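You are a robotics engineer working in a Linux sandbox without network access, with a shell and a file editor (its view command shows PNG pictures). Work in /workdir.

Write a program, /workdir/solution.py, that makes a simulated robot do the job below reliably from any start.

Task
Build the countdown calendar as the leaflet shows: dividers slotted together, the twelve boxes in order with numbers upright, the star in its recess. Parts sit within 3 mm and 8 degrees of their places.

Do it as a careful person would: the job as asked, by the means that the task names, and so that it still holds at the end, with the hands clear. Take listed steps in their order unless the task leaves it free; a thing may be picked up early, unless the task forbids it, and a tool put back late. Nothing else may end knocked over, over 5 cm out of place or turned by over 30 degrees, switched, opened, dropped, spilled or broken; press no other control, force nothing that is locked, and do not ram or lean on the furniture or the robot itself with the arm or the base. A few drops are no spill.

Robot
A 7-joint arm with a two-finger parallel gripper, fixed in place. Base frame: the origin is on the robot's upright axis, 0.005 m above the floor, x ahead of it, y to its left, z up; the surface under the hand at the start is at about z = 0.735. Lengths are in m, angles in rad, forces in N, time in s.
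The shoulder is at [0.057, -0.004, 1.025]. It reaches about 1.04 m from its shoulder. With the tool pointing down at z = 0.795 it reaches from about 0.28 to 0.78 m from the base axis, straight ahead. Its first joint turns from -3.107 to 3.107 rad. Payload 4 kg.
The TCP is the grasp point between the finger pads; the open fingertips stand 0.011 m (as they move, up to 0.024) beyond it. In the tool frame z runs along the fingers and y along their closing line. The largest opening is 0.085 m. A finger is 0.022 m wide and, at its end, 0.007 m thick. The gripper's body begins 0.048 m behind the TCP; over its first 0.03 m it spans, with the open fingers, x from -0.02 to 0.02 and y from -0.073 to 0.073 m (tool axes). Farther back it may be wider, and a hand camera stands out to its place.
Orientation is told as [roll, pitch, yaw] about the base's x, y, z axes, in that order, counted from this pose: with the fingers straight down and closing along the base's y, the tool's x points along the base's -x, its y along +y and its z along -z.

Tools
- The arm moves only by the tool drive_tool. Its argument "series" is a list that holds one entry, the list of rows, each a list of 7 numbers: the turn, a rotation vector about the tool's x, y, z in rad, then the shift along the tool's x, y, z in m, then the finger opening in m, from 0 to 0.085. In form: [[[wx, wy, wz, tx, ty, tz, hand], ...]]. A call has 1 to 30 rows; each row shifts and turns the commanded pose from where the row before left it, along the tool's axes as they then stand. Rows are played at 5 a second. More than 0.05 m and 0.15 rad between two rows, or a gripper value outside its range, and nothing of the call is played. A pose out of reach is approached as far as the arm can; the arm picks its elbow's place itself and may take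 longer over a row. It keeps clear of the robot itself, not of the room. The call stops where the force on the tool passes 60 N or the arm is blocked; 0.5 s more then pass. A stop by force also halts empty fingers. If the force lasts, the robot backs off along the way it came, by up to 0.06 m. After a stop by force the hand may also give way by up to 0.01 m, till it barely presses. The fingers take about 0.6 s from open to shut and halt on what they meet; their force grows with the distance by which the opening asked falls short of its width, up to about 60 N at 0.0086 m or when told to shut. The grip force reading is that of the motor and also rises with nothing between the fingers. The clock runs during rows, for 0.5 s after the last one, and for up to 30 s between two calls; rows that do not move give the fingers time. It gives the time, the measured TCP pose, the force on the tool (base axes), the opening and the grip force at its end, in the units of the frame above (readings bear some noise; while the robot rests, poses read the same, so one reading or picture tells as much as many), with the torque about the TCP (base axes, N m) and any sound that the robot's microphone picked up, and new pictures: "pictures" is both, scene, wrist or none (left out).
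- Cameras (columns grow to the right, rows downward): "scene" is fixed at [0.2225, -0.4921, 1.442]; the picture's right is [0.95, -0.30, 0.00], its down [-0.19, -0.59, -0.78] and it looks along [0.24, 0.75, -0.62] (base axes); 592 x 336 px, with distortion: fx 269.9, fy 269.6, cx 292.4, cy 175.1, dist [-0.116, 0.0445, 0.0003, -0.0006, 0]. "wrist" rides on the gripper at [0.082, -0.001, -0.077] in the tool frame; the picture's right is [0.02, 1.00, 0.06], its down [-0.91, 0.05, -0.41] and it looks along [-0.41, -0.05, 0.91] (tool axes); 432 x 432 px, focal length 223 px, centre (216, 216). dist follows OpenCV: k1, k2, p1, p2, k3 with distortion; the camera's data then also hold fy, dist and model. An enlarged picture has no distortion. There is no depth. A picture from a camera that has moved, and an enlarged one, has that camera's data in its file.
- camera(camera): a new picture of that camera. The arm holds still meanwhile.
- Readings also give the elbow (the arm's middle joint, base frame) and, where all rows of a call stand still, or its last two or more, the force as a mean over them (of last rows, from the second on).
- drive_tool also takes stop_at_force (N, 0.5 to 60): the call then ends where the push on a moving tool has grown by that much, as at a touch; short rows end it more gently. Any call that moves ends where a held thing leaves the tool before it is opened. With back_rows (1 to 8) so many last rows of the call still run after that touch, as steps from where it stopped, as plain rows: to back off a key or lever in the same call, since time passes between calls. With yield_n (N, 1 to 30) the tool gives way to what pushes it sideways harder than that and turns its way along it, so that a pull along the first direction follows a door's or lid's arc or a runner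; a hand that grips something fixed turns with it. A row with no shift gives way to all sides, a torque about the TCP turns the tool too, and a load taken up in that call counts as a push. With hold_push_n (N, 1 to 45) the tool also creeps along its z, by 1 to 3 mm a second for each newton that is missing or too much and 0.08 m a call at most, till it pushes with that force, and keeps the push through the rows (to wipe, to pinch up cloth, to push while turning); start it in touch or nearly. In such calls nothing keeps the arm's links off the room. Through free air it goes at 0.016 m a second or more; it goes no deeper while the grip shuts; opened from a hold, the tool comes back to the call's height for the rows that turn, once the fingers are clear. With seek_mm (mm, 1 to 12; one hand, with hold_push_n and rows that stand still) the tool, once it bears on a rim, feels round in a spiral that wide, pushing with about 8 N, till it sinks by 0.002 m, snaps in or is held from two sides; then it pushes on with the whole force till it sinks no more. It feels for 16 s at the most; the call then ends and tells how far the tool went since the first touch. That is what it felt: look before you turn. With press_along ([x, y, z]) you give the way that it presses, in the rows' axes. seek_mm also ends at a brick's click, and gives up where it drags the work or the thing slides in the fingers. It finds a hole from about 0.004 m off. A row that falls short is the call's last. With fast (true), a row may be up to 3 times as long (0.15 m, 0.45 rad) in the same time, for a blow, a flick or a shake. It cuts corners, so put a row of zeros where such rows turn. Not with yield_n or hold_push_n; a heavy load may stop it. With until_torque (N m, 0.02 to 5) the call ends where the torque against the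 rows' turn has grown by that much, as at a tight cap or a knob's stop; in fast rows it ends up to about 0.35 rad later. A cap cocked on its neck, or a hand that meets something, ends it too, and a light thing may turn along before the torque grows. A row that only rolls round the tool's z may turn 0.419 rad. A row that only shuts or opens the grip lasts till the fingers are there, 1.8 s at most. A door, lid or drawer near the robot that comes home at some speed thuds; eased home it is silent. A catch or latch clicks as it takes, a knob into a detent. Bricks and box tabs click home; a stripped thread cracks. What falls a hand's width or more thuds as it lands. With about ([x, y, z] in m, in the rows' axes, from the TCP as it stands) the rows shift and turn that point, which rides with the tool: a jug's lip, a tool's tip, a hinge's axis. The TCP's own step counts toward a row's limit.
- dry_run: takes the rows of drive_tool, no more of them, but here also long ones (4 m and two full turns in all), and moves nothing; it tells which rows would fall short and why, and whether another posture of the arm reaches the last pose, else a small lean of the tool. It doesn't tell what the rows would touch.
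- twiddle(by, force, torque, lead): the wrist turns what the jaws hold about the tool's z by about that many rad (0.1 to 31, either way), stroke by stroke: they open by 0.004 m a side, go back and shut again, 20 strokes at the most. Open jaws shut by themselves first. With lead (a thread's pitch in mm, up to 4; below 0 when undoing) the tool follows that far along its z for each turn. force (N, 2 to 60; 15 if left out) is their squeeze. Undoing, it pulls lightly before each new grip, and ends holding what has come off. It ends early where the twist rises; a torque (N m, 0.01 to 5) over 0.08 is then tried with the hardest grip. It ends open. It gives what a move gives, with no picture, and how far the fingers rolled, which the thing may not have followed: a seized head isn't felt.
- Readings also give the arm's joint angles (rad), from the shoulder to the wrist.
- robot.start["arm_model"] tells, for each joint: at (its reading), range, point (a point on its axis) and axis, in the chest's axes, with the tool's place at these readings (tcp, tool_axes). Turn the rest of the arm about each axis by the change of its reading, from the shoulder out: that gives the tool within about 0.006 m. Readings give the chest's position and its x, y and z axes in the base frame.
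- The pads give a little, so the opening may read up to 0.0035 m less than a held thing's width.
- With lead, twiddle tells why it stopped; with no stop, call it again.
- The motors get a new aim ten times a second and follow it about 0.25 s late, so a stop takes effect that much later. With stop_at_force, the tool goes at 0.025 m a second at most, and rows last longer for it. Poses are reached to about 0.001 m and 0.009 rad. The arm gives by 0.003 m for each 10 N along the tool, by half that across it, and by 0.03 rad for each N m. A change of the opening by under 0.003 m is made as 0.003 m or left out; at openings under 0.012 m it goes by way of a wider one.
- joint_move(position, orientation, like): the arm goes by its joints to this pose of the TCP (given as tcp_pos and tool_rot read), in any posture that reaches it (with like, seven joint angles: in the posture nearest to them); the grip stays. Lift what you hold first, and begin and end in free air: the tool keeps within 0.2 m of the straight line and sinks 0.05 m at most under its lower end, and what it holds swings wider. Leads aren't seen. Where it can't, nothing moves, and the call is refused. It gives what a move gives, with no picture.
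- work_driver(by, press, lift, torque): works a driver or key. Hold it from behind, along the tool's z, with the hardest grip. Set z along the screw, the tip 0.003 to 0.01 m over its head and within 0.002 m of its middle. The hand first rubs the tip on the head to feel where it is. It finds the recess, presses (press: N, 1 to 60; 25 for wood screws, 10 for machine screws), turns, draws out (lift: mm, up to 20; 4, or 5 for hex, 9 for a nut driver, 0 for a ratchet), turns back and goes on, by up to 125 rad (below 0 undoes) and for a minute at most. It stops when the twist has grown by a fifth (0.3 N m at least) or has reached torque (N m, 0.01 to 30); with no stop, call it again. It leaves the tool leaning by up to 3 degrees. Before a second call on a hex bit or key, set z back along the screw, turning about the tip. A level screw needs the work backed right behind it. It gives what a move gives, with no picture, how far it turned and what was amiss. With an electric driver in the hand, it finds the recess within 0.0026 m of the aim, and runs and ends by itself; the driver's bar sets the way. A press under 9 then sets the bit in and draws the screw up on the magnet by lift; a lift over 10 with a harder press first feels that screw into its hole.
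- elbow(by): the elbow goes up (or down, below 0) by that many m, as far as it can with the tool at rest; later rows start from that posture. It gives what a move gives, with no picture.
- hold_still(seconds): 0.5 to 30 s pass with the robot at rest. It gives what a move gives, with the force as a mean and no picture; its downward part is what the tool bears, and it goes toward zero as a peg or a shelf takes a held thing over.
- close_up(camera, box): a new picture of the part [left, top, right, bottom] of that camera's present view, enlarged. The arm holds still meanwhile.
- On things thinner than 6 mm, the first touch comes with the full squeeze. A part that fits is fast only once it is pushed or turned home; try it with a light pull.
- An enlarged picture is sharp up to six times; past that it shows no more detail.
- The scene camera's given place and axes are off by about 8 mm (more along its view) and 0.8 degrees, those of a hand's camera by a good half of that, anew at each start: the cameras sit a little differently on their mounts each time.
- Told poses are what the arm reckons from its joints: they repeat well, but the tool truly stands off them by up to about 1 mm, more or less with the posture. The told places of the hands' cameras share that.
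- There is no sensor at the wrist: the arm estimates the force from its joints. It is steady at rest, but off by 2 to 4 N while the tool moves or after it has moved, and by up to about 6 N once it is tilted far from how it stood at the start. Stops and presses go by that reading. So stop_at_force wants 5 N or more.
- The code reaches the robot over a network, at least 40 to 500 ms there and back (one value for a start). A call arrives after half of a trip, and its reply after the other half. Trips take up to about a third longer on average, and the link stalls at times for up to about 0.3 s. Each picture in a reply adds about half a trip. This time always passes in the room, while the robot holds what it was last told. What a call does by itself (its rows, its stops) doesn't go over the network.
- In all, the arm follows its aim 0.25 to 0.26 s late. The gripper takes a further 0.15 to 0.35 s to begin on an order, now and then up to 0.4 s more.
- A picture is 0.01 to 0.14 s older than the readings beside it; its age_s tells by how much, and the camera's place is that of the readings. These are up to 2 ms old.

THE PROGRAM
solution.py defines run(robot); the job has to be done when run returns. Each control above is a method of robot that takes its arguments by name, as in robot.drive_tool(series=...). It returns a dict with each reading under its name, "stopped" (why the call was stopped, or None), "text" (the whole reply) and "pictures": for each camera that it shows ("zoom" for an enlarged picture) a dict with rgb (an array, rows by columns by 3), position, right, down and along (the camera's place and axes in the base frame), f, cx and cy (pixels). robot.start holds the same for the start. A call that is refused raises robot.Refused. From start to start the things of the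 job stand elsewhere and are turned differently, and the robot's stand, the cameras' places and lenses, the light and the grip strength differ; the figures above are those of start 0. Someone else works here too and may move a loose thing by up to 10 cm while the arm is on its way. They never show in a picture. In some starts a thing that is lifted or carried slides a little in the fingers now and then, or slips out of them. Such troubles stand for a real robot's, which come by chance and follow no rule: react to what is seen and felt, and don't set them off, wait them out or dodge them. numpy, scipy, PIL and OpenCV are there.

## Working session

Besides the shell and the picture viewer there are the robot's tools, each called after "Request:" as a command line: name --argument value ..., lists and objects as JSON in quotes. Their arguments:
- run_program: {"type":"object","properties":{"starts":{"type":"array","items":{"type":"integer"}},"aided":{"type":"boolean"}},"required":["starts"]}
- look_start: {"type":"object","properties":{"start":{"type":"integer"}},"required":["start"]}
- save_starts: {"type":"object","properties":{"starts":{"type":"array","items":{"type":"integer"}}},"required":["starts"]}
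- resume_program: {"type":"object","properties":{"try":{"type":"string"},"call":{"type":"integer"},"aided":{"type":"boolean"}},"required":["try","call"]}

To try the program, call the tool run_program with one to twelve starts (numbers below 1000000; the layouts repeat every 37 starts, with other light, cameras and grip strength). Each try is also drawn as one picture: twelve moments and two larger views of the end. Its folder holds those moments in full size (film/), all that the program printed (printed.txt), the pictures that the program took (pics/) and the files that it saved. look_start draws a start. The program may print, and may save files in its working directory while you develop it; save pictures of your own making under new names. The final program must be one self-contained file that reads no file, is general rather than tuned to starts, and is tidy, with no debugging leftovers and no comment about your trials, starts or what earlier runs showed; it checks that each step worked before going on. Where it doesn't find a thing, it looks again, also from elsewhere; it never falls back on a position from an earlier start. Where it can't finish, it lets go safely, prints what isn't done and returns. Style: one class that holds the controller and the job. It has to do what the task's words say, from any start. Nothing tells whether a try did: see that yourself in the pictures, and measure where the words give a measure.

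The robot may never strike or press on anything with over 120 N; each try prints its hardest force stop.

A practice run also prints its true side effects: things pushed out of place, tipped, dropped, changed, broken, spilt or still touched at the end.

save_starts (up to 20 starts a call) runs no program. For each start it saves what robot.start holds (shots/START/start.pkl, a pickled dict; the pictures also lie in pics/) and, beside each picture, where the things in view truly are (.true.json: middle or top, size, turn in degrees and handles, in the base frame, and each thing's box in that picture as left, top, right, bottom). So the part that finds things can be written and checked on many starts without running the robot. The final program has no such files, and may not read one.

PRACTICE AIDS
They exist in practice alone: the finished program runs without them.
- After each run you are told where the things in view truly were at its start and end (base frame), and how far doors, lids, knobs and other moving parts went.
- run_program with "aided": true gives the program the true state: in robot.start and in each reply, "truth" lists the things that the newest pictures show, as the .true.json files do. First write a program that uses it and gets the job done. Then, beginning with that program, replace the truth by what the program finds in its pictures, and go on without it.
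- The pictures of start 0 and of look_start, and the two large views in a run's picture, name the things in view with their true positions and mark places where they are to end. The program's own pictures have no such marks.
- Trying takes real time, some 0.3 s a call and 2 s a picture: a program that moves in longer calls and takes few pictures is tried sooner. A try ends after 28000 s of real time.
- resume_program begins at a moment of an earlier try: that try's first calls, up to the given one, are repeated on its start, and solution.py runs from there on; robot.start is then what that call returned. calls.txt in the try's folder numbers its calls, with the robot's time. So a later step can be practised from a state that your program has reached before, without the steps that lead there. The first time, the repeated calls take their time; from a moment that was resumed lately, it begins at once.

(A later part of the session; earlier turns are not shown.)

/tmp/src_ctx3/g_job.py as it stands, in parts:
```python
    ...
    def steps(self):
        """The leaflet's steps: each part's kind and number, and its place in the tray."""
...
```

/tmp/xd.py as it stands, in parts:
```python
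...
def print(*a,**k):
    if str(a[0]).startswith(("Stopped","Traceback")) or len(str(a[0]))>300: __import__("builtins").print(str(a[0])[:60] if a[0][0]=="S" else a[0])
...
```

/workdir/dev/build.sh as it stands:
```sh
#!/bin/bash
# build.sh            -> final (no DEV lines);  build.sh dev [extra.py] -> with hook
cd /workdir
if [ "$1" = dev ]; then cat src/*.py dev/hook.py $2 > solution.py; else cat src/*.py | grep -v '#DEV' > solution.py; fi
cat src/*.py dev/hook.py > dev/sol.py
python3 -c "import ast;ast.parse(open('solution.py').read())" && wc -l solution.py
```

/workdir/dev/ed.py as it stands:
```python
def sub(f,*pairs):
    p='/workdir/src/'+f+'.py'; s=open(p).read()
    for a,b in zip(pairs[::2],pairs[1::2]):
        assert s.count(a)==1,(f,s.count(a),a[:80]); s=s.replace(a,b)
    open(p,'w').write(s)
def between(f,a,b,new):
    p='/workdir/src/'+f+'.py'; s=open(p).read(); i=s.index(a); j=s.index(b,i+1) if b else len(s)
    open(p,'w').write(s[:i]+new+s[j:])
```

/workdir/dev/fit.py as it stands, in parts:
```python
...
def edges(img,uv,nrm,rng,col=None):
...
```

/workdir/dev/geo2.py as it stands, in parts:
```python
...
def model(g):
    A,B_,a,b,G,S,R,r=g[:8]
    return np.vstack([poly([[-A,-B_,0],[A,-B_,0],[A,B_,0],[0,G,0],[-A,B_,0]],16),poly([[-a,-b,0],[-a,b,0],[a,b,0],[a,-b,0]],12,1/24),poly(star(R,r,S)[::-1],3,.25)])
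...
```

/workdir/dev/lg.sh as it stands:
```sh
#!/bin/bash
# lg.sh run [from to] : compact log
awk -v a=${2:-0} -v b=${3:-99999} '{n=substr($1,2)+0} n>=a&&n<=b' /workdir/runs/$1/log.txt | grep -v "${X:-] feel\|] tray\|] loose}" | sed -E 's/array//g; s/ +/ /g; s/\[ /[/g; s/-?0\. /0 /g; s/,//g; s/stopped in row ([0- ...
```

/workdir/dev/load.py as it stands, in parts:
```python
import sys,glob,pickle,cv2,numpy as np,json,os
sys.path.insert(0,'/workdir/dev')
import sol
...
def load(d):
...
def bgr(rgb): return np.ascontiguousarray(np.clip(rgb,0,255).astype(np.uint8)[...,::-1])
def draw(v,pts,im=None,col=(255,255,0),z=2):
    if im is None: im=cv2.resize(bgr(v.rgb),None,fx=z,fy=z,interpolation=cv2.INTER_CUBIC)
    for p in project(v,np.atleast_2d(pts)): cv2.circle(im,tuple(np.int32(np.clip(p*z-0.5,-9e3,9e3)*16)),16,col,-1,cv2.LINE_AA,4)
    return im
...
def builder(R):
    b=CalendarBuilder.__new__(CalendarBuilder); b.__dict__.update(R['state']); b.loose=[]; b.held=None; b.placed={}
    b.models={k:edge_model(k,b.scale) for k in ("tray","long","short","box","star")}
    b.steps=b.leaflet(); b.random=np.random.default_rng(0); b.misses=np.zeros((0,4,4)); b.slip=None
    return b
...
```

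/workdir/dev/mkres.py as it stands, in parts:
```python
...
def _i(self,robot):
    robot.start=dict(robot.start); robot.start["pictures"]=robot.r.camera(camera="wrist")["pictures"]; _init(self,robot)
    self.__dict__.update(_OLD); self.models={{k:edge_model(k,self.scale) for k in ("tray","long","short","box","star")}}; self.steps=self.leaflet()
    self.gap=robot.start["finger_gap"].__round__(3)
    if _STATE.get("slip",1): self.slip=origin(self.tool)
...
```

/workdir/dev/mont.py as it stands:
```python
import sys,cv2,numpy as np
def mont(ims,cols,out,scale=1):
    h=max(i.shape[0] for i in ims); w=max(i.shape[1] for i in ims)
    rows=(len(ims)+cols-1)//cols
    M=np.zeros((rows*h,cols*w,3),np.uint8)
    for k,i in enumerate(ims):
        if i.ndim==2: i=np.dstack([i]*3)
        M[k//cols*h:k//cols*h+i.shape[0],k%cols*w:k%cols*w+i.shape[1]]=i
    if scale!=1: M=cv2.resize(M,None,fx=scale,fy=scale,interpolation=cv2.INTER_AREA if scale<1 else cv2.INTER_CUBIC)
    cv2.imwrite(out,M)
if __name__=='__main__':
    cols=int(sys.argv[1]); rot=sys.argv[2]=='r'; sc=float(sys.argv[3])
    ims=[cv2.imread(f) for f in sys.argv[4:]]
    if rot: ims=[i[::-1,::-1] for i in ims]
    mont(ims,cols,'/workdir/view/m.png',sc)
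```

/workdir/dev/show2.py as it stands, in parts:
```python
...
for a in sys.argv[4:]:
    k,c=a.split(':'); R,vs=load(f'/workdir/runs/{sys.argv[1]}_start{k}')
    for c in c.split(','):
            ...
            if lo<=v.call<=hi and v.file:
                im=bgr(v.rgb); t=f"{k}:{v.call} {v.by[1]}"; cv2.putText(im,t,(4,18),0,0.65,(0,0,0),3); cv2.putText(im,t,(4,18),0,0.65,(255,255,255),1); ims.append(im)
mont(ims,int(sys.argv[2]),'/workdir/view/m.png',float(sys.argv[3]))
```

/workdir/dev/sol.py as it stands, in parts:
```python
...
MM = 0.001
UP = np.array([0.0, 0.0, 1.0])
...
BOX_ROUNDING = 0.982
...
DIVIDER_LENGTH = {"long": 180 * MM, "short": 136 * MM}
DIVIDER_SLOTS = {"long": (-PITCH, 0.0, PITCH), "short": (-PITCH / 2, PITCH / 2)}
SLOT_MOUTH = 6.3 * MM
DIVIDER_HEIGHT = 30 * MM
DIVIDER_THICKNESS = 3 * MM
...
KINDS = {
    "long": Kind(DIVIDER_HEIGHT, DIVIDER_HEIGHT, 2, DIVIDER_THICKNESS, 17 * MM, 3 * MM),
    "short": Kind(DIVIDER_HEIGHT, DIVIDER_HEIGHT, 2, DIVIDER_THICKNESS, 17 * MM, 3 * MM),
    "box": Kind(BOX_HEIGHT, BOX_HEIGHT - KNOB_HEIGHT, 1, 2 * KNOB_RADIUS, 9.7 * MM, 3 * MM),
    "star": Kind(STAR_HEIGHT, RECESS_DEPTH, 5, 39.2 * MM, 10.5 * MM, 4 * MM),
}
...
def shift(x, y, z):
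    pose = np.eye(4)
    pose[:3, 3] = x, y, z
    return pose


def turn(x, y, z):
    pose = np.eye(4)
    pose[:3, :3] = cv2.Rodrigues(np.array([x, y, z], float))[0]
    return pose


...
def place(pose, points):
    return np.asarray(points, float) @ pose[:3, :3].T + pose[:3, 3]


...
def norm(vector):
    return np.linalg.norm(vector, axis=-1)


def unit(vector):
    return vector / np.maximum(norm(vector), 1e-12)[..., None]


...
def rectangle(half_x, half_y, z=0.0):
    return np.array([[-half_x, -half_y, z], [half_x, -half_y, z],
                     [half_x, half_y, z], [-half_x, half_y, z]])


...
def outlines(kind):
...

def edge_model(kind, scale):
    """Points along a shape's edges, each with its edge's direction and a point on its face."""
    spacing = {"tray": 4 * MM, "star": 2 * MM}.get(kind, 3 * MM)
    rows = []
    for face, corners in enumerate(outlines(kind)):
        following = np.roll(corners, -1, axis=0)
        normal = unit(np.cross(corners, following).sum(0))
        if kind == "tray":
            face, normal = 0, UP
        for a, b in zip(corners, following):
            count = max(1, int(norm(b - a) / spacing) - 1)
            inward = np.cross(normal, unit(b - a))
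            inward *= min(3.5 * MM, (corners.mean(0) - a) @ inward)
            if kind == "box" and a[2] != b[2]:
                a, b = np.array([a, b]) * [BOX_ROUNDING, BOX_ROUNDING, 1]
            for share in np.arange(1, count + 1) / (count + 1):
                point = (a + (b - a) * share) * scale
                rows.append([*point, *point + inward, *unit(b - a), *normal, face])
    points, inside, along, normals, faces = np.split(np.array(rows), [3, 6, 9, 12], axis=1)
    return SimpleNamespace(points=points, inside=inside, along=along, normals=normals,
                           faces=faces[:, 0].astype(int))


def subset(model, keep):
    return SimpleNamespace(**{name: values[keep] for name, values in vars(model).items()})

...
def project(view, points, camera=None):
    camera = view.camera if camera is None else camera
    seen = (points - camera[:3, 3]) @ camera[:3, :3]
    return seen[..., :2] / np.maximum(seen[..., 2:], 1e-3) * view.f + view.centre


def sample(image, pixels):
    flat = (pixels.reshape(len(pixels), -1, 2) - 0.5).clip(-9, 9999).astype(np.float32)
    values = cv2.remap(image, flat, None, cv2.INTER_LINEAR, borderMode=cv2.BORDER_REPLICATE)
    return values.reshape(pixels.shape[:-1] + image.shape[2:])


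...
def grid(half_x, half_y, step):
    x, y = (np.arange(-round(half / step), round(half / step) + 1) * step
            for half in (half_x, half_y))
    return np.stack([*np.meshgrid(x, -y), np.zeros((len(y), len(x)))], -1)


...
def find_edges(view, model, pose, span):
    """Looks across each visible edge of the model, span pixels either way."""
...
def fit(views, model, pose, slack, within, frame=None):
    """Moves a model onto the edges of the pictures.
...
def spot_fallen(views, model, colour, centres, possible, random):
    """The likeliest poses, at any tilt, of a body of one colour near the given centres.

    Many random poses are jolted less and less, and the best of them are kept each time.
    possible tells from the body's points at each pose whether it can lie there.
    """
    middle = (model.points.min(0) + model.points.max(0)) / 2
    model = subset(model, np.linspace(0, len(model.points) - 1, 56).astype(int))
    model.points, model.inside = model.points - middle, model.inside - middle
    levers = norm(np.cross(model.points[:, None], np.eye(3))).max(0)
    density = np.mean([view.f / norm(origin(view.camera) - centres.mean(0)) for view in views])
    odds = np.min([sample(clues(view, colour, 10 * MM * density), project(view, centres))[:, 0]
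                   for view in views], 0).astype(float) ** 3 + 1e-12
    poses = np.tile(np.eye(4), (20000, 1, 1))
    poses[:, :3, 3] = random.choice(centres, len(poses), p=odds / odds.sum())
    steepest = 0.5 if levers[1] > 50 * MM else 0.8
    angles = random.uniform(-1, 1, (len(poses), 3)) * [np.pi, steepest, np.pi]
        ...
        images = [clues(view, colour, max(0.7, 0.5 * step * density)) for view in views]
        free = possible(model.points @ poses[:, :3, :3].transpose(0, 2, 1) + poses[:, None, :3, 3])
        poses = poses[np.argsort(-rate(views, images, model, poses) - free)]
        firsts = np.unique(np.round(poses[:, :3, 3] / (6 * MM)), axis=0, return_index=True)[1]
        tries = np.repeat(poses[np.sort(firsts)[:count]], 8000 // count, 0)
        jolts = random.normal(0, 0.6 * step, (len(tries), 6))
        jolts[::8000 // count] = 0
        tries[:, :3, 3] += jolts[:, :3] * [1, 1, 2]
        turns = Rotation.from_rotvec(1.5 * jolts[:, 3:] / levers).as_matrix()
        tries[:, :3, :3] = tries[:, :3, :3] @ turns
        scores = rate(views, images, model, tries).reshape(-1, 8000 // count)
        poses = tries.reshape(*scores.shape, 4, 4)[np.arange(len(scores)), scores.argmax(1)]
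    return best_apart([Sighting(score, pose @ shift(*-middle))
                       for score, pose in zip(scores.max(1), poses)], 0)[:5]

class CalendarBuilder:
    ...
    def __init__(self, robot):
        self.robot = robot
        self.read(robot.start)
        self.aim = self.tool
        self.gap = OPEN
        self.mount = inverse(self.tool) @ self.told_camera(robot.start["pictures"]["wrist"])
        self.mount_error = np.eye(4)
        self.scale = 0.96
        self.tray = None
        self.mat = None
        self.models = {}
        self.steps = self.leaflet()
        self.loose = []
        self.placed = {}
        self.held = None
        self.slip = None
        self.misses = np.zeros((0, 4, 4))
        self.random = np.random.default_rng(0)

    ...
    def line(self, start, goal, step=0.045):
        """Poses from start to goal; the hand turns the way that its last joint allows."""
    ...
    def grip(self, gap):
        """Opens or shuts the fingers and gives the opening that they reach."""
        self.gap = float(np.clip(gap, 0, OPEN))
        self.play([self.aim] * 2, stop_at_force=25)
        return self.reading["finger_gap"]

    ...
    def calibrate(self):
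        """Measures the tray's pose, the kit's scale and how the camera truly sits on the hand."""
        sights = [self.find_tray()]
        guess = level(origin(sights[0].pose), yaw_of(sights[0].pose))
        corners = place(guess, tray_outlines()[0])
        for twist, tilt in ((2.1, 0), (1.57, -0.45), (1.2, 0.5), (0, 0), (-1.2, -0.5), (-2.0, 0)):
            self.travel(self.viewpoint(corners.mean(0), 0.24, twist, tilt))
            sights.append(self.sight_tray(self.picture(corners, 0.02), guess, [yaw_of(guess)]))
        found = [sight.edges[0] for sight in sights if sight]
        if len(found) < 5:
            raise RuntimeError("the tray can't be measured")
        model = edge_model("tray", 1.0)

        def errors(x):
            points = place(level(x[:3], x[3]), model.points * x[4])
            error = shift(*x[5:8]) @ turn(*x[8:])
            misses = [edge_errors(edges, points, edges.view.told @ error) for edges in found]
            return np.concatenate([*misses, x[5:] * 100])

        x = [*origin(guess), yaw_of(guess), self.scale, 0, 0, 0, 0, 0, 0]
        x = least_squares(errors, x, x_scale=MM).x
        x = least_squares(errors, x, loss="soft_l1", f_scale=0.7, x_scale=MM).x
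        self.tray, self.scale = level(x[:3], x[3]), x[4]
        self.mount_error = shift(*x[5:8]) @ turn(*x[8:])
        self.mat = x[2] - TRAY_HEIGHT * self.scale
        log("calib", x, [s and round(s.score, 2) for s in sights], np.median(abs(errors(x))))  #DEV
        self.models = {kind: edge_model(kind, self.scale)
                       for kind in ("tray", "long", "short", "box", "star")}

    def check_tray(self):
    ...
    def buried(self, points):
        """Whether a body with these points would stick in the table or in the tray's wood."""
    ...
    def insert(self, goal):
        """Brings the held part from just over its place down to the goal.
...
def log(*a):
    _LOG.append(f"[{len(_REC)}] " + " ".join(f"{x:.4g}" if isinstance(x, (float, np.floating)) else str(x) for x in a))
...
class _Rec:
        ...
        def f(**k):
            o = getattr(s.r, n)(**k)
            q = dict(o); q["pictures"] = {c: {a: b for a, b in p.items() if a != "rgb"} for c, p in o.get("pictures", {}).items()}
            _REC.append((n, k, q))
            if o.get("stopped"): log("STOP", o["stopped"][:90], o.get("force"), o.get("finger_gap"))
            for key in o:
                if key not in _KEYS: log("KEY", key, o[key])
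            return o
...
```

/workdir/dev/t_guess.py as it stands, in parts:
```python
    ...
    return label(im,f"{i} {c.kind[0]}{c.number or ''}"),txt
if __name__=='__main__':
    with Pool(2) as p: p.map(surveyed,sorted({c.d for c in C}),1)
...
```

View /workdir/view/m.png

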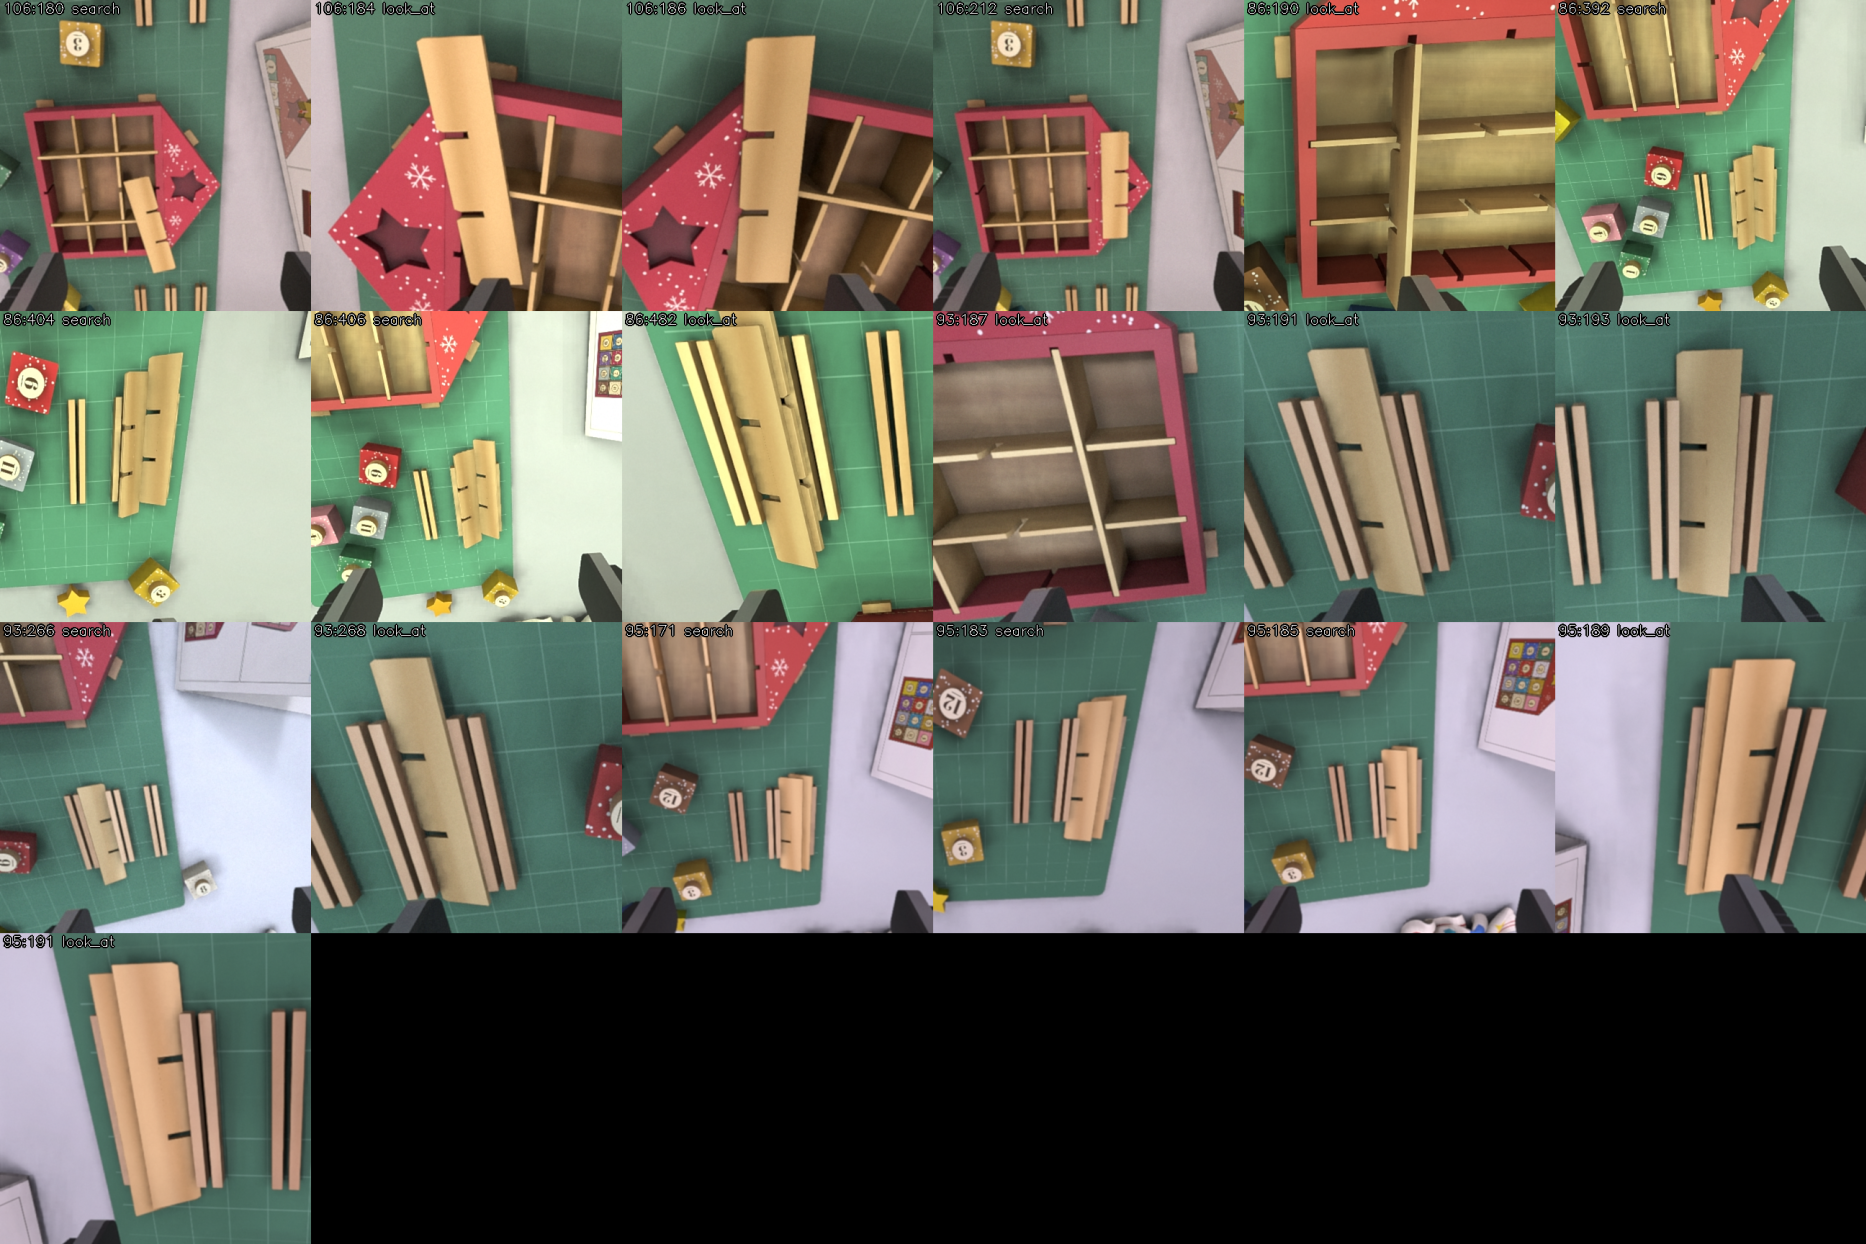

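```bash
cd /workdir && cat > dev/looks.py <<'EOF'
# looks.py prefix cols scale start:call[,call] : draws the pose that look_at logged at that call on its views
import sys,re; sys.path.insert(0,'/workdir/dev')
from load import *
def logged(d,call):
    for l in open(d+'/log.txt'):
        if l.startswith(f'[{call}] look'):
            kind=l.split()[2]; a=re.findall(r'array\(\[(.*?)\]',l)
            if not a: return kind,None,0
            p=np.array(a[1].split(','),float); return kind,shift(*p[:3]*MM)@turn(*np.radians(p[3:])),float(l.split(',')[1])
if __name__=='__main__':
    ims=[]
    for a in sys.argv[4:]:
        k,cs=a.split(':'); d=f'/workdir/runs/{sys.argv[1]}_start{k}'; R,vs=load(d); b=builder(R)
        for c in map(int,cs.split(',')):
            kind,T,s=logged(d,c); m=b.models[kind]
            if T is not None: print(k,c,s,'mid',(place(T,[0,0,-0.015*b.scale])*1000).round(1),'slope',np.degrees(np.arctan2(T[2,2],abs(T[2,1]))).round(),'world',place(b.tray@T,[0,0,-0.015*b.scale]).round(4))
            for v in vs:
                if c-2<=v.call<=c and 'look_at' in v.by:
                    im=cv2.resize(bgr(v.rgb),None,fx=2,fy=2,interpolation=cv2.INTER_CUBIC)
                    if T is not None:
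                        e=find_edges(v,m,b.tray@T,3); im=draw(v,place(b.tray@T,m.points[e.sought]),im,(255,0,0))
                    cv2.putText(im,f"{k}:{v.call}",(4,40),0,1.3,(255,255,255),3); ims.append(im)
    mont(ims,int(sys.argv[2]),'/workdir/view/m.png',float(sys.argv[3]))
EOF
python3 dev/looks.py 028 4 0.5 95:191 86:412,484 93:193; dev/lg.sh 028_start106 240 370 | grep look | cut -c1-110 | head -8
```

```text
95 191 0.77 mid [228.9  93.2  -3.5] slope -6.0 world [0.67   0.4658 0.779 ]
86 412 0.81 mid [201.1 111.7 -22.4] slope 38.0 world [0.7188 0.3136 0.7624]
86 484 0.74 mid [207.7  97.5 -12.1] slope 4.0 world [0.7118 0.2996 0.7726]
93 193 0.77 mid [211.6  53.  -28.3] slope 29.0 world [0.6703 0.2752 0.7555]
[243] look short (0 0.89 ([-1.  0.4 -9.2 -0.2 -0.1 0 ]) ([-0.2 62.6 2.4 90  0.1 0 ]))
[257] look short (0 0.9 ([0.9 0.6 -1.2 0.3 -0.5 -0.1]) ([0.9 53.9 2.  90.3 -0.3 -0.4]))
[267] look short (0 0.89 ([-0.4 0.2 -8.7 -0.1 -0.1 0 ]) ([0.5 62.6 2.3 90.2 -0.4 -0.6]))
[280] look short (0 0.87 ([0.4 1.3 -2.2 0  -0.2 -0.1]) ([0.4 55.  2.8 90  0  -0.2]))
[290] look short (0 0.9 ([0.8 -0.7 -9.3 0.1 0  0.1]) ([1.2 64.2 2.1 90.2 0  -0.2]))
[303] look short (0 0.88 ([1.  0.5 -2.1 0.4 0  0 ]) ([1.  54.8 1.9 90.4 0.1 0 ]))
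[313] look short (0 0.93 ([0.2 0.1 -9.1 -0.2 -0.2 0 ]) ([1.2 63.9 2.1 90.2 -0.1 -0.1]))
[326] look short (0 0.88 ([-0.7 0.5 -2.5 0.2 0.4 -0.1]) ([-0.7 55.2 1.9 90.2 0.4 0.3]))
```

View /workdir/view/m.png

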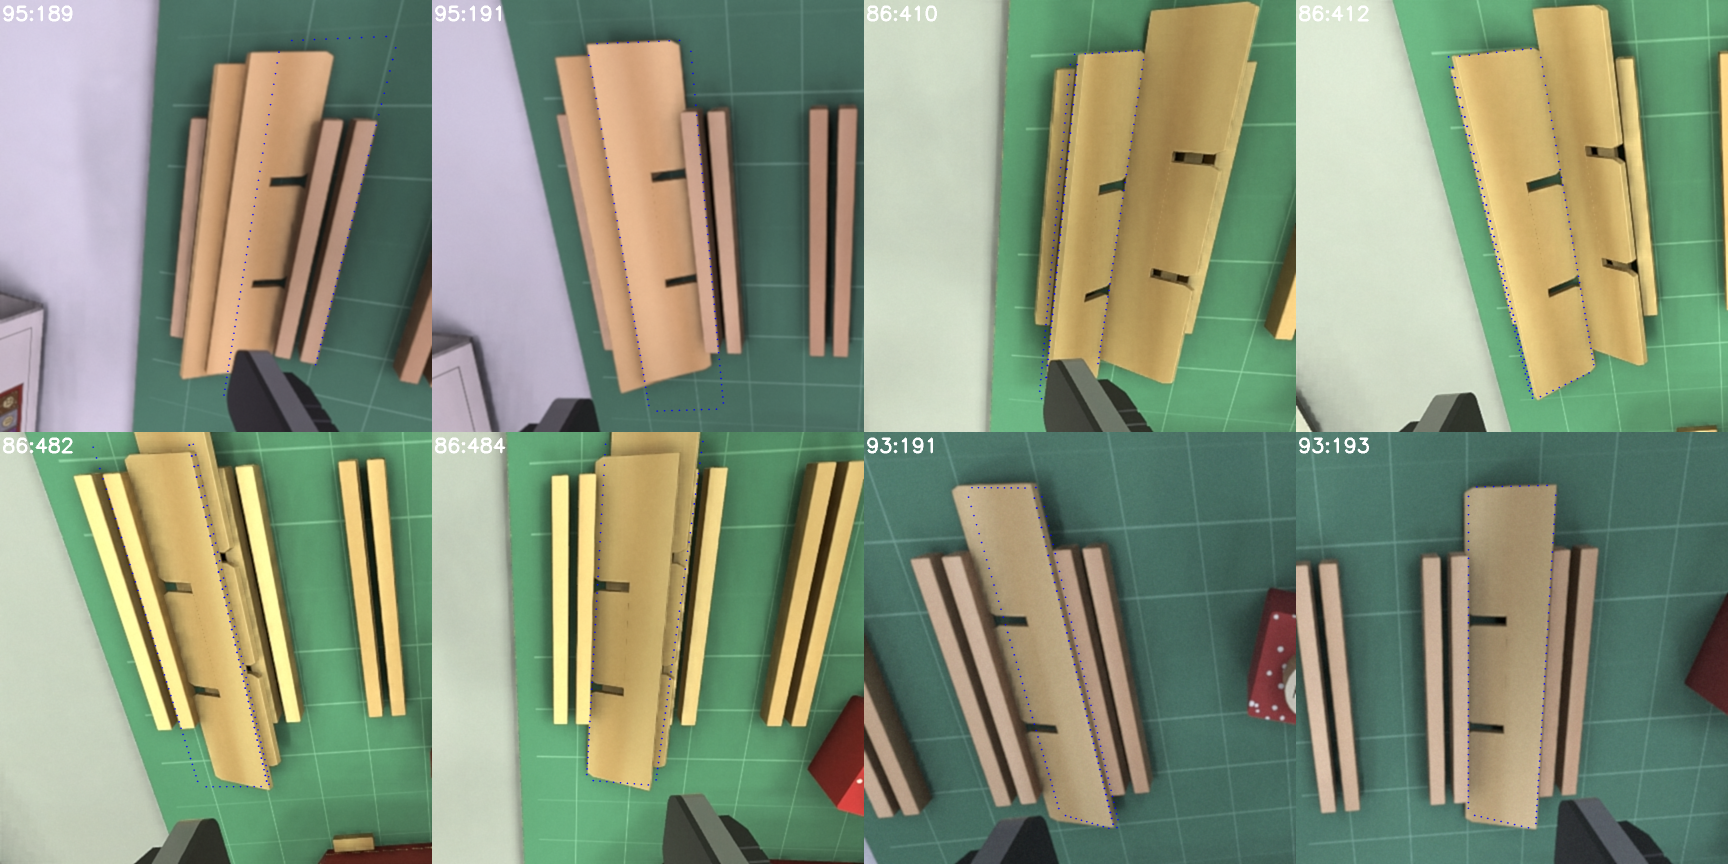

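```bash
cd /workdir && cat > /tmp/prof.py <<'EOF'
import sys; sys.path.insert(0,'/workdir/dev')
from looks import *
ims=[]
for d,c in (('runs/028_start106',186),('runs/028_start106',218),('runs/028_start86',102)):
    R,vs=load(d); b=builder(R); kind,T,s=logged(d,c)
    for v in [v for v in vs if c-2<=v.call<=c][:1]:
        g=grid(95*MM,19*MM,0.1*MM); P=np.stack([g[...,0],0*g[...,0]+np.sign(T[2,1])*1.5*MM,g[...,1]-15*MM],-1)*b.scale
        im=bgr(sample(v.rgb,project(v,place(b.tray@T,P))))
        for x in range(-90,91,2):
            for z in (40,190,340): cv2.line(im,(950+x*10,z-(6 if x%10==0 else 2)),(950+x*10,z+(6 if x%10==0 else 2)),(255,0,0),1)
        ims.append(im)
cv2.imwrite('view/m.png',np.vstack(ims))
EOF
python3 /tmp/prof.py
```

```text
(no output)
```

View /workdir/view/m.png

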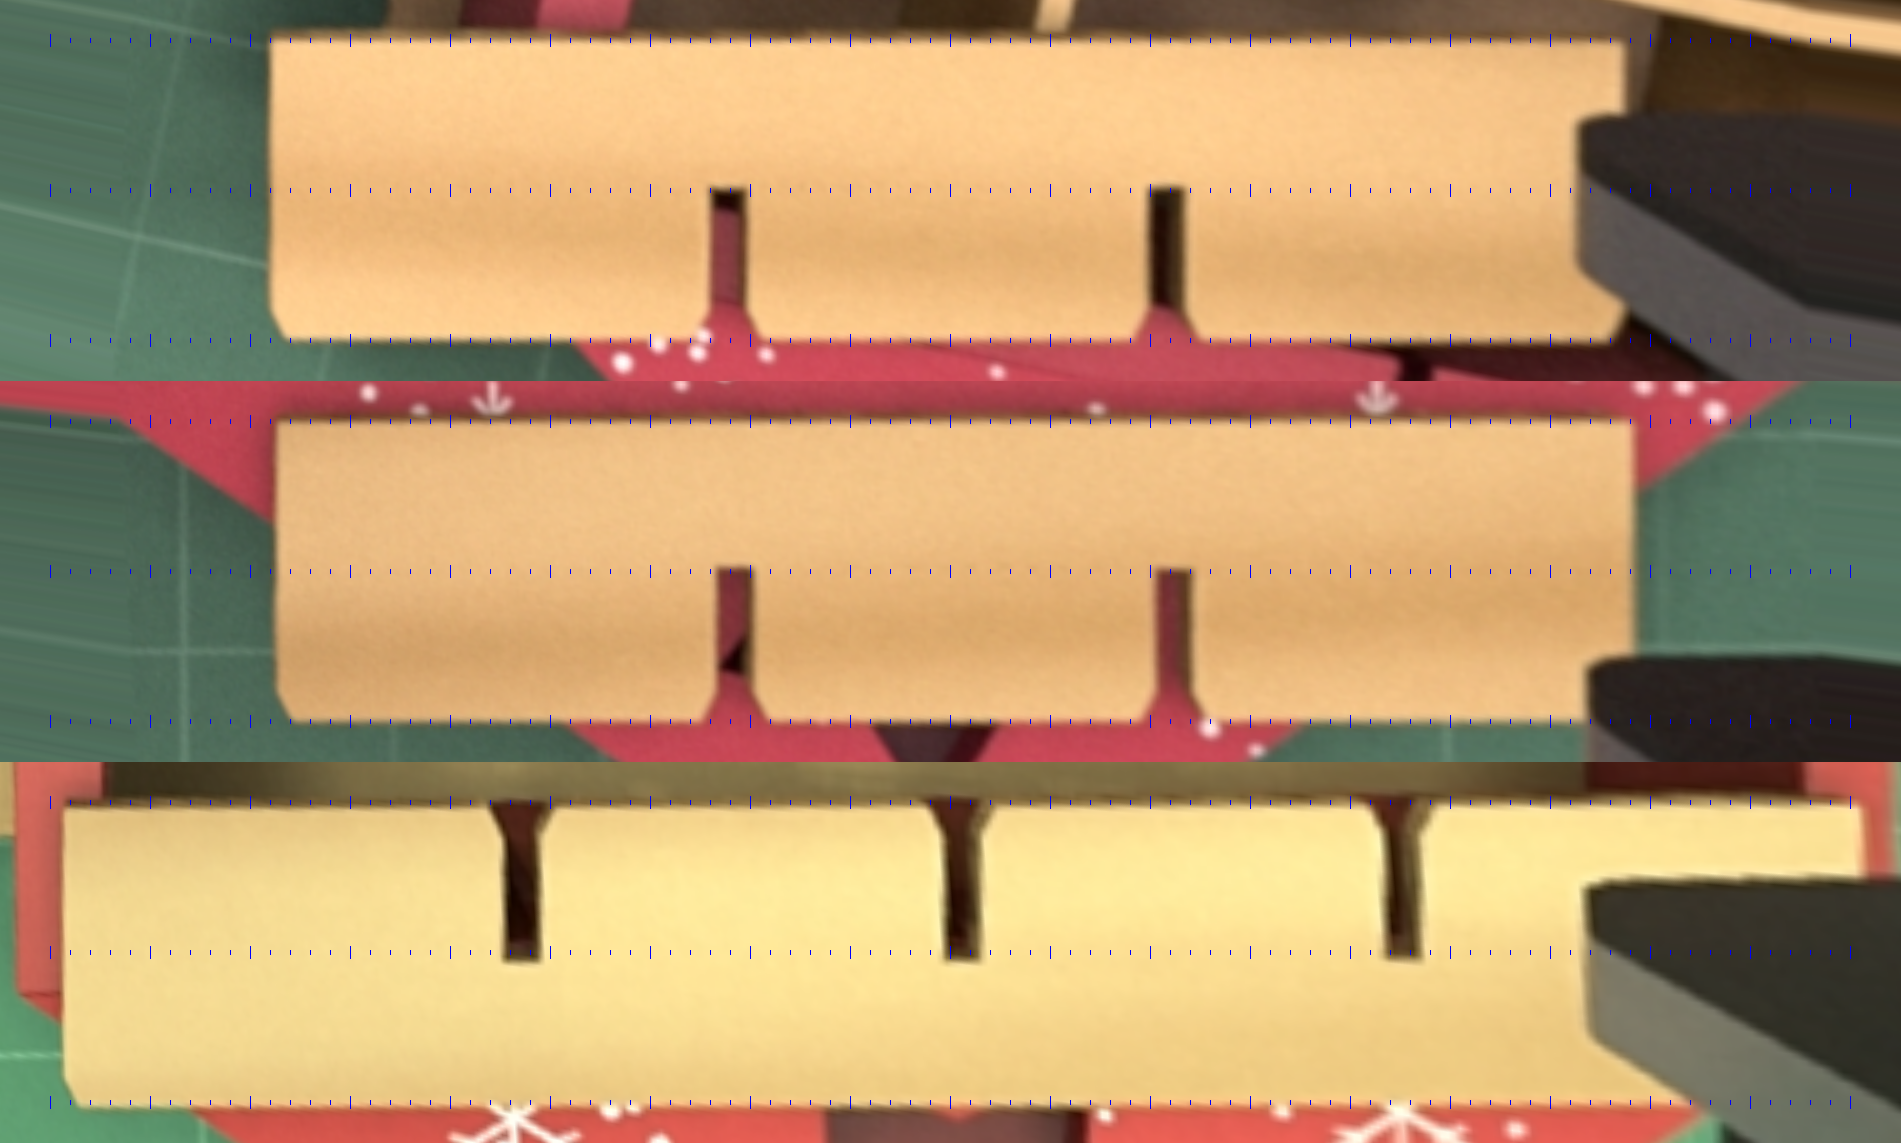

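```bash
cd /workdir
grep -h TRY runs/027_start40/log.txt | cut -c1-150 | tail -6; X="] loose" dev/lg.sh 028_start86 162 190; dev/lg.sh 028_start86 200 208
```

```text
[154] TRY (0, 0.02, 2, 0, 3, 36) gnd -0.3 closed 3.1 1.9 -2.9 0 lifted 13 0
[169] TRY (0, 0, 10, 0, 3, 36) gnd -0.3 closed 0.6 14.4 0.5 20.1 lifted 7.7 20.3
[183] TRY (0, 0, 18, 0, 3, 36) gnd -0.1 closed 0.3 24.1 -0.1 19.6 lifted 3.3 0.4
[198] TRY (0, 0, 18, 0, 6, 36) gnd -0.3 closed 0.6 23.2 -0.1 26.4 lifted 3.9 0.4
[213] TRY (0, 0, 2, 0, 3, 36) gnd -0.4 closed 1 2.7 -2.3 0 lifted 11.2 0.1
[238] TRY (0, 0, 0, 10, 3, 36) gnd -0.3 closed 0.3 13.1 -0.1 20.1 lifted 5.6 19.2
[162] under [-0.19 -0.33 -0.24 0.34 0.31 0.04] [-1.1 0.2 1.3]
[164] gripped 0.2557 14.8 [-0.9 0.1 3.8] [0.11 0.42 15.35 0.06 -0.26 -0.07]
[166] STOP row 5s [0.1 1.4 0.0] 0.0029
[166] set down [-0.23 0.56 5.34 0.17 0.03 0.04] [0.1 1.4 0.0] [0.672 1.105 -0.173 0.709 0.164 1.335 1.456]
[169] gripped 0.05566 14.5 [0.0 0.4 0.9] [0.21 -0.52 7.39 -0.17 0.23 0.04]
[170] hold 0.8286 29 [3.4533 -0.4538 0.036 ] [-0.0103 -0.0036 0.0293] [3.6362 -0.4538 7.4237]
[172] hold 0.7714 27 [-0.0196 -0.0971 0.0214] [-0.0029 0.0013 0.1145] [3.6166 -0.551 7.4452]
[173] tray 0.9799 195 [-0.22 -0.25 0.04 -0.05 -0.02 0.22]
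[175] STOP row 24 [0.6 0.1 1.2] 0.0029
[175] sunk [0.6402 0.1242 17.5999] [0.6 0.1 1.2]
[176] feel 0 0 [-0.4 -0.5 1.8] [0.1 1.3 3.6] [-0.4 0.16 0.05]
[177] feel 0 1.1 [-0.7894 0.1572 1.6 ] [-0.1 2.7 3.6] [-0.36 0.18 0.04]
[178] feel 0 -1.1 [0.2894 -1.1572 1.6 ] [1.9 1.6 3.0] [-0.4 0.12 0.12]
[179] feel 1 -1.3 [-0.306 -0.5864 1.7 ] [2.2 2.4 3.3] [-0.44 0.1 0.1]
[180] feel 1 1.3 [-1.7354 1.1397 1.7 ] [0.3 3.2 4.9] [-0.4 0.15 0.05]
[181] feel -1 1.3 [-2.194 0.0864 1.5 ] [-0.4 1.8 4.2] [-0.27 0.01 0.04]
[182] feel -1 -1.3 [-0.5646 -1.4397 1.4 ] [0.6 0.1 3.9] [-0.2 -0.04 -0.01]
[183] feel 0 -2.2 [-0.2213 -1.2144 1.6 ] [2.0 0.7 3.5] [-0.22 0.0 0.03]
[184] feel 0 2.2 [-2.2787 1.2144 1.4 ] [0.7 2.2 3.3] [-0.13 0.17 0.01]
[186] grasp 0.003 -0.1225 [0 0 7.7 0 0 0 ] 0.01084 0
[190] look short None
[200] look short None
[200] fallen 0.1194 [-11.04 54.24 -28.56 -113.1 0.12 0.79]
[204] look short (0 0.66 ([-0.2 -0.7 -29.2 -177.1 0.5 0.4]) ([-11.2 54.7 -29.5 -110.2 0.3 1.2]))
[204] grasp 11.61 -1.551 [5.42 -3.52 25.16 8.57 -11.44 -0.86] 0.03568 10.77
[205] SHORT [-5.42 52.23 45.55 19.37 13.47 178.05] [-8.82 51.12 27.03 19. 12.37 178.16] [0.672 1.169 0.117 0.649 -0.312 1.484 -1.468]
[206] SHORT [-5.42 52.23 45.55 19.37 13.47 178.05] [-9.68 51.17 25.93 18.74 12.54 178.12] [0.675 1.173 0.117 0.648 -0.311 1.484 -1.471]
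[208] STOP row 4s [1.3 -1.0 1.6] 0.0372
[208] TROUBLE something is in the fingers' way [-12.55 46.8 20.93 20.1 14.55 177.91]
```

```bash
cd /workdir && cat > dev/holds.py <<'EOF'
import sys; sys.path.insert(0,'/workdir/dev')
from load import *
ims=[]
for d in sys.argv[1:]:
    R,vs=load(d); b=builder(R)
    for i,kind,p0,p1 in R['extra'].get('hold',[]):
        v=vs[i]
        if 'regrip' not in v.by or not v.file: continue
        L=DIVIDER_LENGTH[kind]*b.scale/2; s=np.sign(p0[0,0])
        g=grid(9*MM,12*MM,0.08*MM); P=np.stack([s*(L+g[...,1]),g[...,0],0*g[...,0]],-1)
        im=bgr(sample(v.rgb,project(v,place(v.tool@p0,P))))
        dx=(p1[0,3]-p0[0,3])/MM
        cv2.line(im,(0,150),(60,150),(255,0,0),1); cv2.line(im,(165,int(150-dx/0.08)),(225,int(150-dx/0.08)),(0,255,0),2)
        cv2.putText(im,f"{d.split('t')[-1]}:{v.call} {kind[0]} {dx:.1f}",(4,20),0,0.6,(255,255,255),2); ims.append(im)
mont(ims,8,'/workdir/view/m.png',0.8)
EOF
python3 dev/holds.py runs/028* runs/021_start{78,97}
```

```text
(no output)
```

View /workdir/view/m.png

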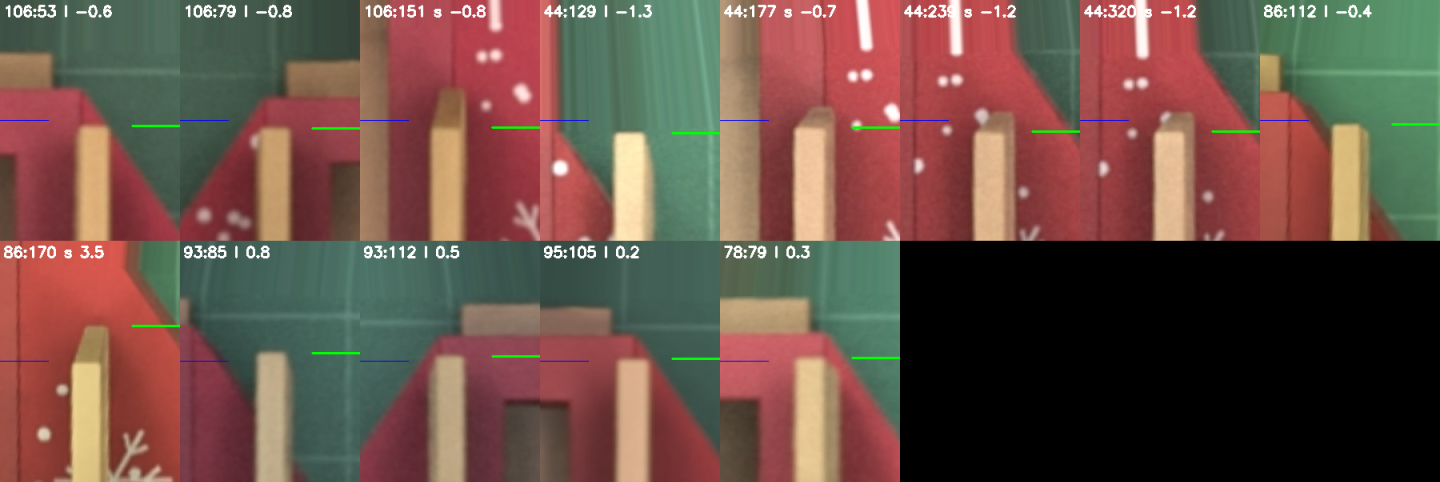

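```bash
cd /workdir && python3 - <<'EOF'
import sys; sys.path.insert(0,'dev')
from ed import *
sub('a_head','SLOT_MOUTH = 6.3 * MM\n','SLOT_WIDTH = 3.6 * MM\nSLOT_MOUTH = 6.3 * MM\n')
between('b_geometry','def edge_model(kind, scale):','def subset(',
'''def slotted_faces(kind):
    """The two faces of a divider; a long one is slotted from above, a short one from below."""
    half, rise = DIVIDER_LENGTH[kind] / 2, DIVIDER_HEIGHT / 2
    flank = np.array([(SLOT_MOUTH / 2, rise), (SLOT_WIDTH / 2, rise - 3 * MM), (SLOT_WIDTH / 2, 0)])
    slot = np.vstack([flank, flank[::-1] * [-1, 1]])
    profile = np.vstack([rectangle(half, rise)[[3, 0, 1, 2], :2],
                         *(slot + [x, 0] for x in DIVIDER_SLOTS[kind][::-1])])
    x, z = profile.T if kind == "long" else -profile.T
    face = np.stack([x, 0 * x - DIVIDER_THICKNESS / 2, z - rise], 1)
    return [face, face[::-1] * [1, -1, 1]]


def edge_model(kind, scale, fallen=False):
    """Points along a shape's edges, each with its edge's direction and a point on its face.

    The model of a fallen part has only its faces of one colour, and stresses their short edges.
    """
    spacing = {"tray": 4 * MM, "star": 2 * MM}.get(kind, 3 * MM)
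    shape, rows = outlines(kind), []
    if fallen and kind != "star":
        shape = shape[1:] if kind == "box" else shape[:-5] + slotted_faces(kind)
    for face, corners in enumerate(shape):
        following = np.roll(corners, -1, axis=0)
        normal = unit(np.cross(corners, following).sum(0))
        if kind == "tray":
            face, normal = 0, UP
        for a, b in zip(corners, following):
            count = max(1, int(np.sqrt(norm(b - a) / MM) if fallen else norm(b - a) / spacing - 1))
            inward = np.cross(normal, unit(b - a))
            inward *= min(3.5 * MM, np.ptp(corners @ inward) / 2)
            if kind == "box" and a[2] != b[2]:
                a, b = np.array([a, b]) * [BOX_ROUNDING, BOX_ROUNDING, 1]
            for share in np.arange(1, count + 1) / (count + 1):
                point = (a + (b - a) * share) * scale
                rows.append([*point, *point + inward, *unit(b - a), *normal, face])
    points, inside, along, normals, faces = np.split(np.array(rows), [3, 6, 9, 12], axis=1)
    return SimpleNamespace(points=points, inside=inside, along=along, normals=normals,
                           faces=faces[:, 0].astype(int))


''')
sub('d_parts',
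'''    model = subset(model, np.linspace(0, len(model.points) - 1, 56).astype(int))
''','''    model = subset(model, np.linspace(0, len(model.points) - 1, 90).astype(int))
''',
'''        turns = Rotation.from_rotvec(1.5 * jolts[:, 3:] / levers).as_matrix()
        tries[:, :3, :3] = tries[:, :3, :3] @ turns
''','''        turns = Rotation.from_rotvec(1.5 * jolts[:, 3:] / levers).as_matrix()
        turns[3::4] *= [1, -1, -1]
        tries[:, :3, :3] = tries[:, :3, :3] @ turns
''')
sub('e_control','''        self.models = {}
''','''        self.models = {}
        self.bodies = {}
''','''        self.models = {kind: edge_model(kind, self.scale)
                       for kind in ("tray", "long", "short", "box", "star")}
''','''        self.models = {kind: edge_model(kind, self.scale) for kind in ("tray", *KINDS)}
        self.bodies = {kind: edge_model(kind, self.scale, fallen=True) for kind in KINDS}
''')
EOF
sed -i 's/^    b.steps=b.leaflet(); b.random/    b.bodies={k:edge_model(k,b.scale,True) for k in KINDS}\n&/' dev/load.py
sed -i 's/; self.steps=self.leaflet()$/; self.steps=self.leaflet(); self.bodies={{k:edge_model(k,self.scale,True) for k in KINDS}}/' dev/mkres.py
dev/build.sh dev
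cat > dev/t_tip.py <<'EOF'
import sys,time; sys.path.insert(0,'/workdir/dev')
from looks import *
from multiprocessing import Pool
cv2.setNumThreads(1)
CASES=[('028_start95',191),('028_start86',412),('028_start86',484),('028_start93',193),('028_start93',270),('028_start86',204),('028_start106',186),('028_start86',190)]
def one(a):
    d='/workdir/runs/'+a[0]; c=a[1]; R,vs=load(d); b=builder(R); kind,T,s=logged(d,c)
    if T is None: T=b.steps[2].spot
    views=[v for v in vs if c-2<=v.call<=c and 'look_at' in v.by]; col=[p for p in R['extra']['lists'][0]['loose'] if p.kind==kind][0].colour
    m=b.bodies[kind]; mid=place(b.tray@T,m.points).mean(0); t=time.time()
    S=spot_fallen(views,subset(m,abs(m.normals[:,1])>.9),col,mid+b.random.uniform(-1,1,(3000,3))*0.025,lambda p:~b.buried(p),b.random)
    F=[fit(views,m,o.pose,[0.002,0.002,0.002,0.1,0.03,0.03],2*MM) for o in S]
    i=int(np.argmax([o.score*f.score for o,f in zip(S,F)])); P=F[i].pose; ims=[]
    for v in views:
        im=cv2.resize(bgr(v.rgb),None,fx=2,fy=2); e=find_edges(v,m,P,3)
        for p in project(v,place(P,m.points[e.sought if e else []])): cv2.circle(im,tuple(np.int32(p*2)),3,(255,0,0),-1)
        cv2.putText(im,f"{a[0][-3:]}:{v.call}",(4,40),0,1.3,(255,255,255),3); ims.append(im)
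    return ims,f"{a} {time.time()-t:.1f}s "+" ".join(f"{o.score:.2f}/{f.score:.2f}" for o,f in zip(S,F))+f" slope {np.degrees(np.arctan2(P[2,2],abs(P[2,1]))):.0f} {place(P,[0,0,-0.015*b.scale]).round(4)}"
if __name__=='__main__':
    with Pool(2) as p: out=p.map(one,CASES,1)
    mont(sum([o[0] for o in out],[]),6,'/workdir/view/m.png',0.36); print("\n".join(o[1] for o in out))
EOF
python3 dev/t_tip.py
```

```text
1693 solution.py
('028_start95', 191) 4.2s 0.61/0.46 0.52/0.43 0.50/0.43 0.44/0.38 0.43/0.37 slope 34 [0.6746 0.4755 0.7553]
('028_start86', 412) 4.3s 0.61/0.65 0.55/0.62 0.46/0.53 0.44/0.59 0.41/0.59 slope 38 [0.719  0.3136 0.7635]
('028_start86', 484) 4.1s 0.61/0.72 0.41/0.37 0.40/0.28 0.39/0.29 0.39/0.34 slope 24 [0.709  0.3047 0.76  ]
('028_start93', 193) 4.3s 0.69/0.57 0.47/0.39 0.45/0.34 0.41/0.38 0.41/0.35 slope 21 [0.6715 0.2748 0.7581]
('028_start93', 270) 4.3s 0.68/0.50 0.50/0.39 0.50/0.49 0.44/0.25 0.41/0.30 slope 16 [0.6751 0.271  0.7565]
('028_start86', 204) 4.2s 0.36/0.37 0.32/0.39 0.32/0.32 0.31/0.46 0.30/0.35 slope 72 [0.5214 0.4357 0.7807]
('028_start106', 186) 3.8s 0.81/0.81 0.52/0.52 0.51/0.36 0.49/0.40 0.47/0.50 slope -0 [0.4347 0.5509 0.7724]
('028_start86', 190) 4.4s 0.31/0.29 0.30/0.28 0.29/0.13 0.28/0.07 0.28/0.14 slope -47 [0.504  0.4281 0.779 ]
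```

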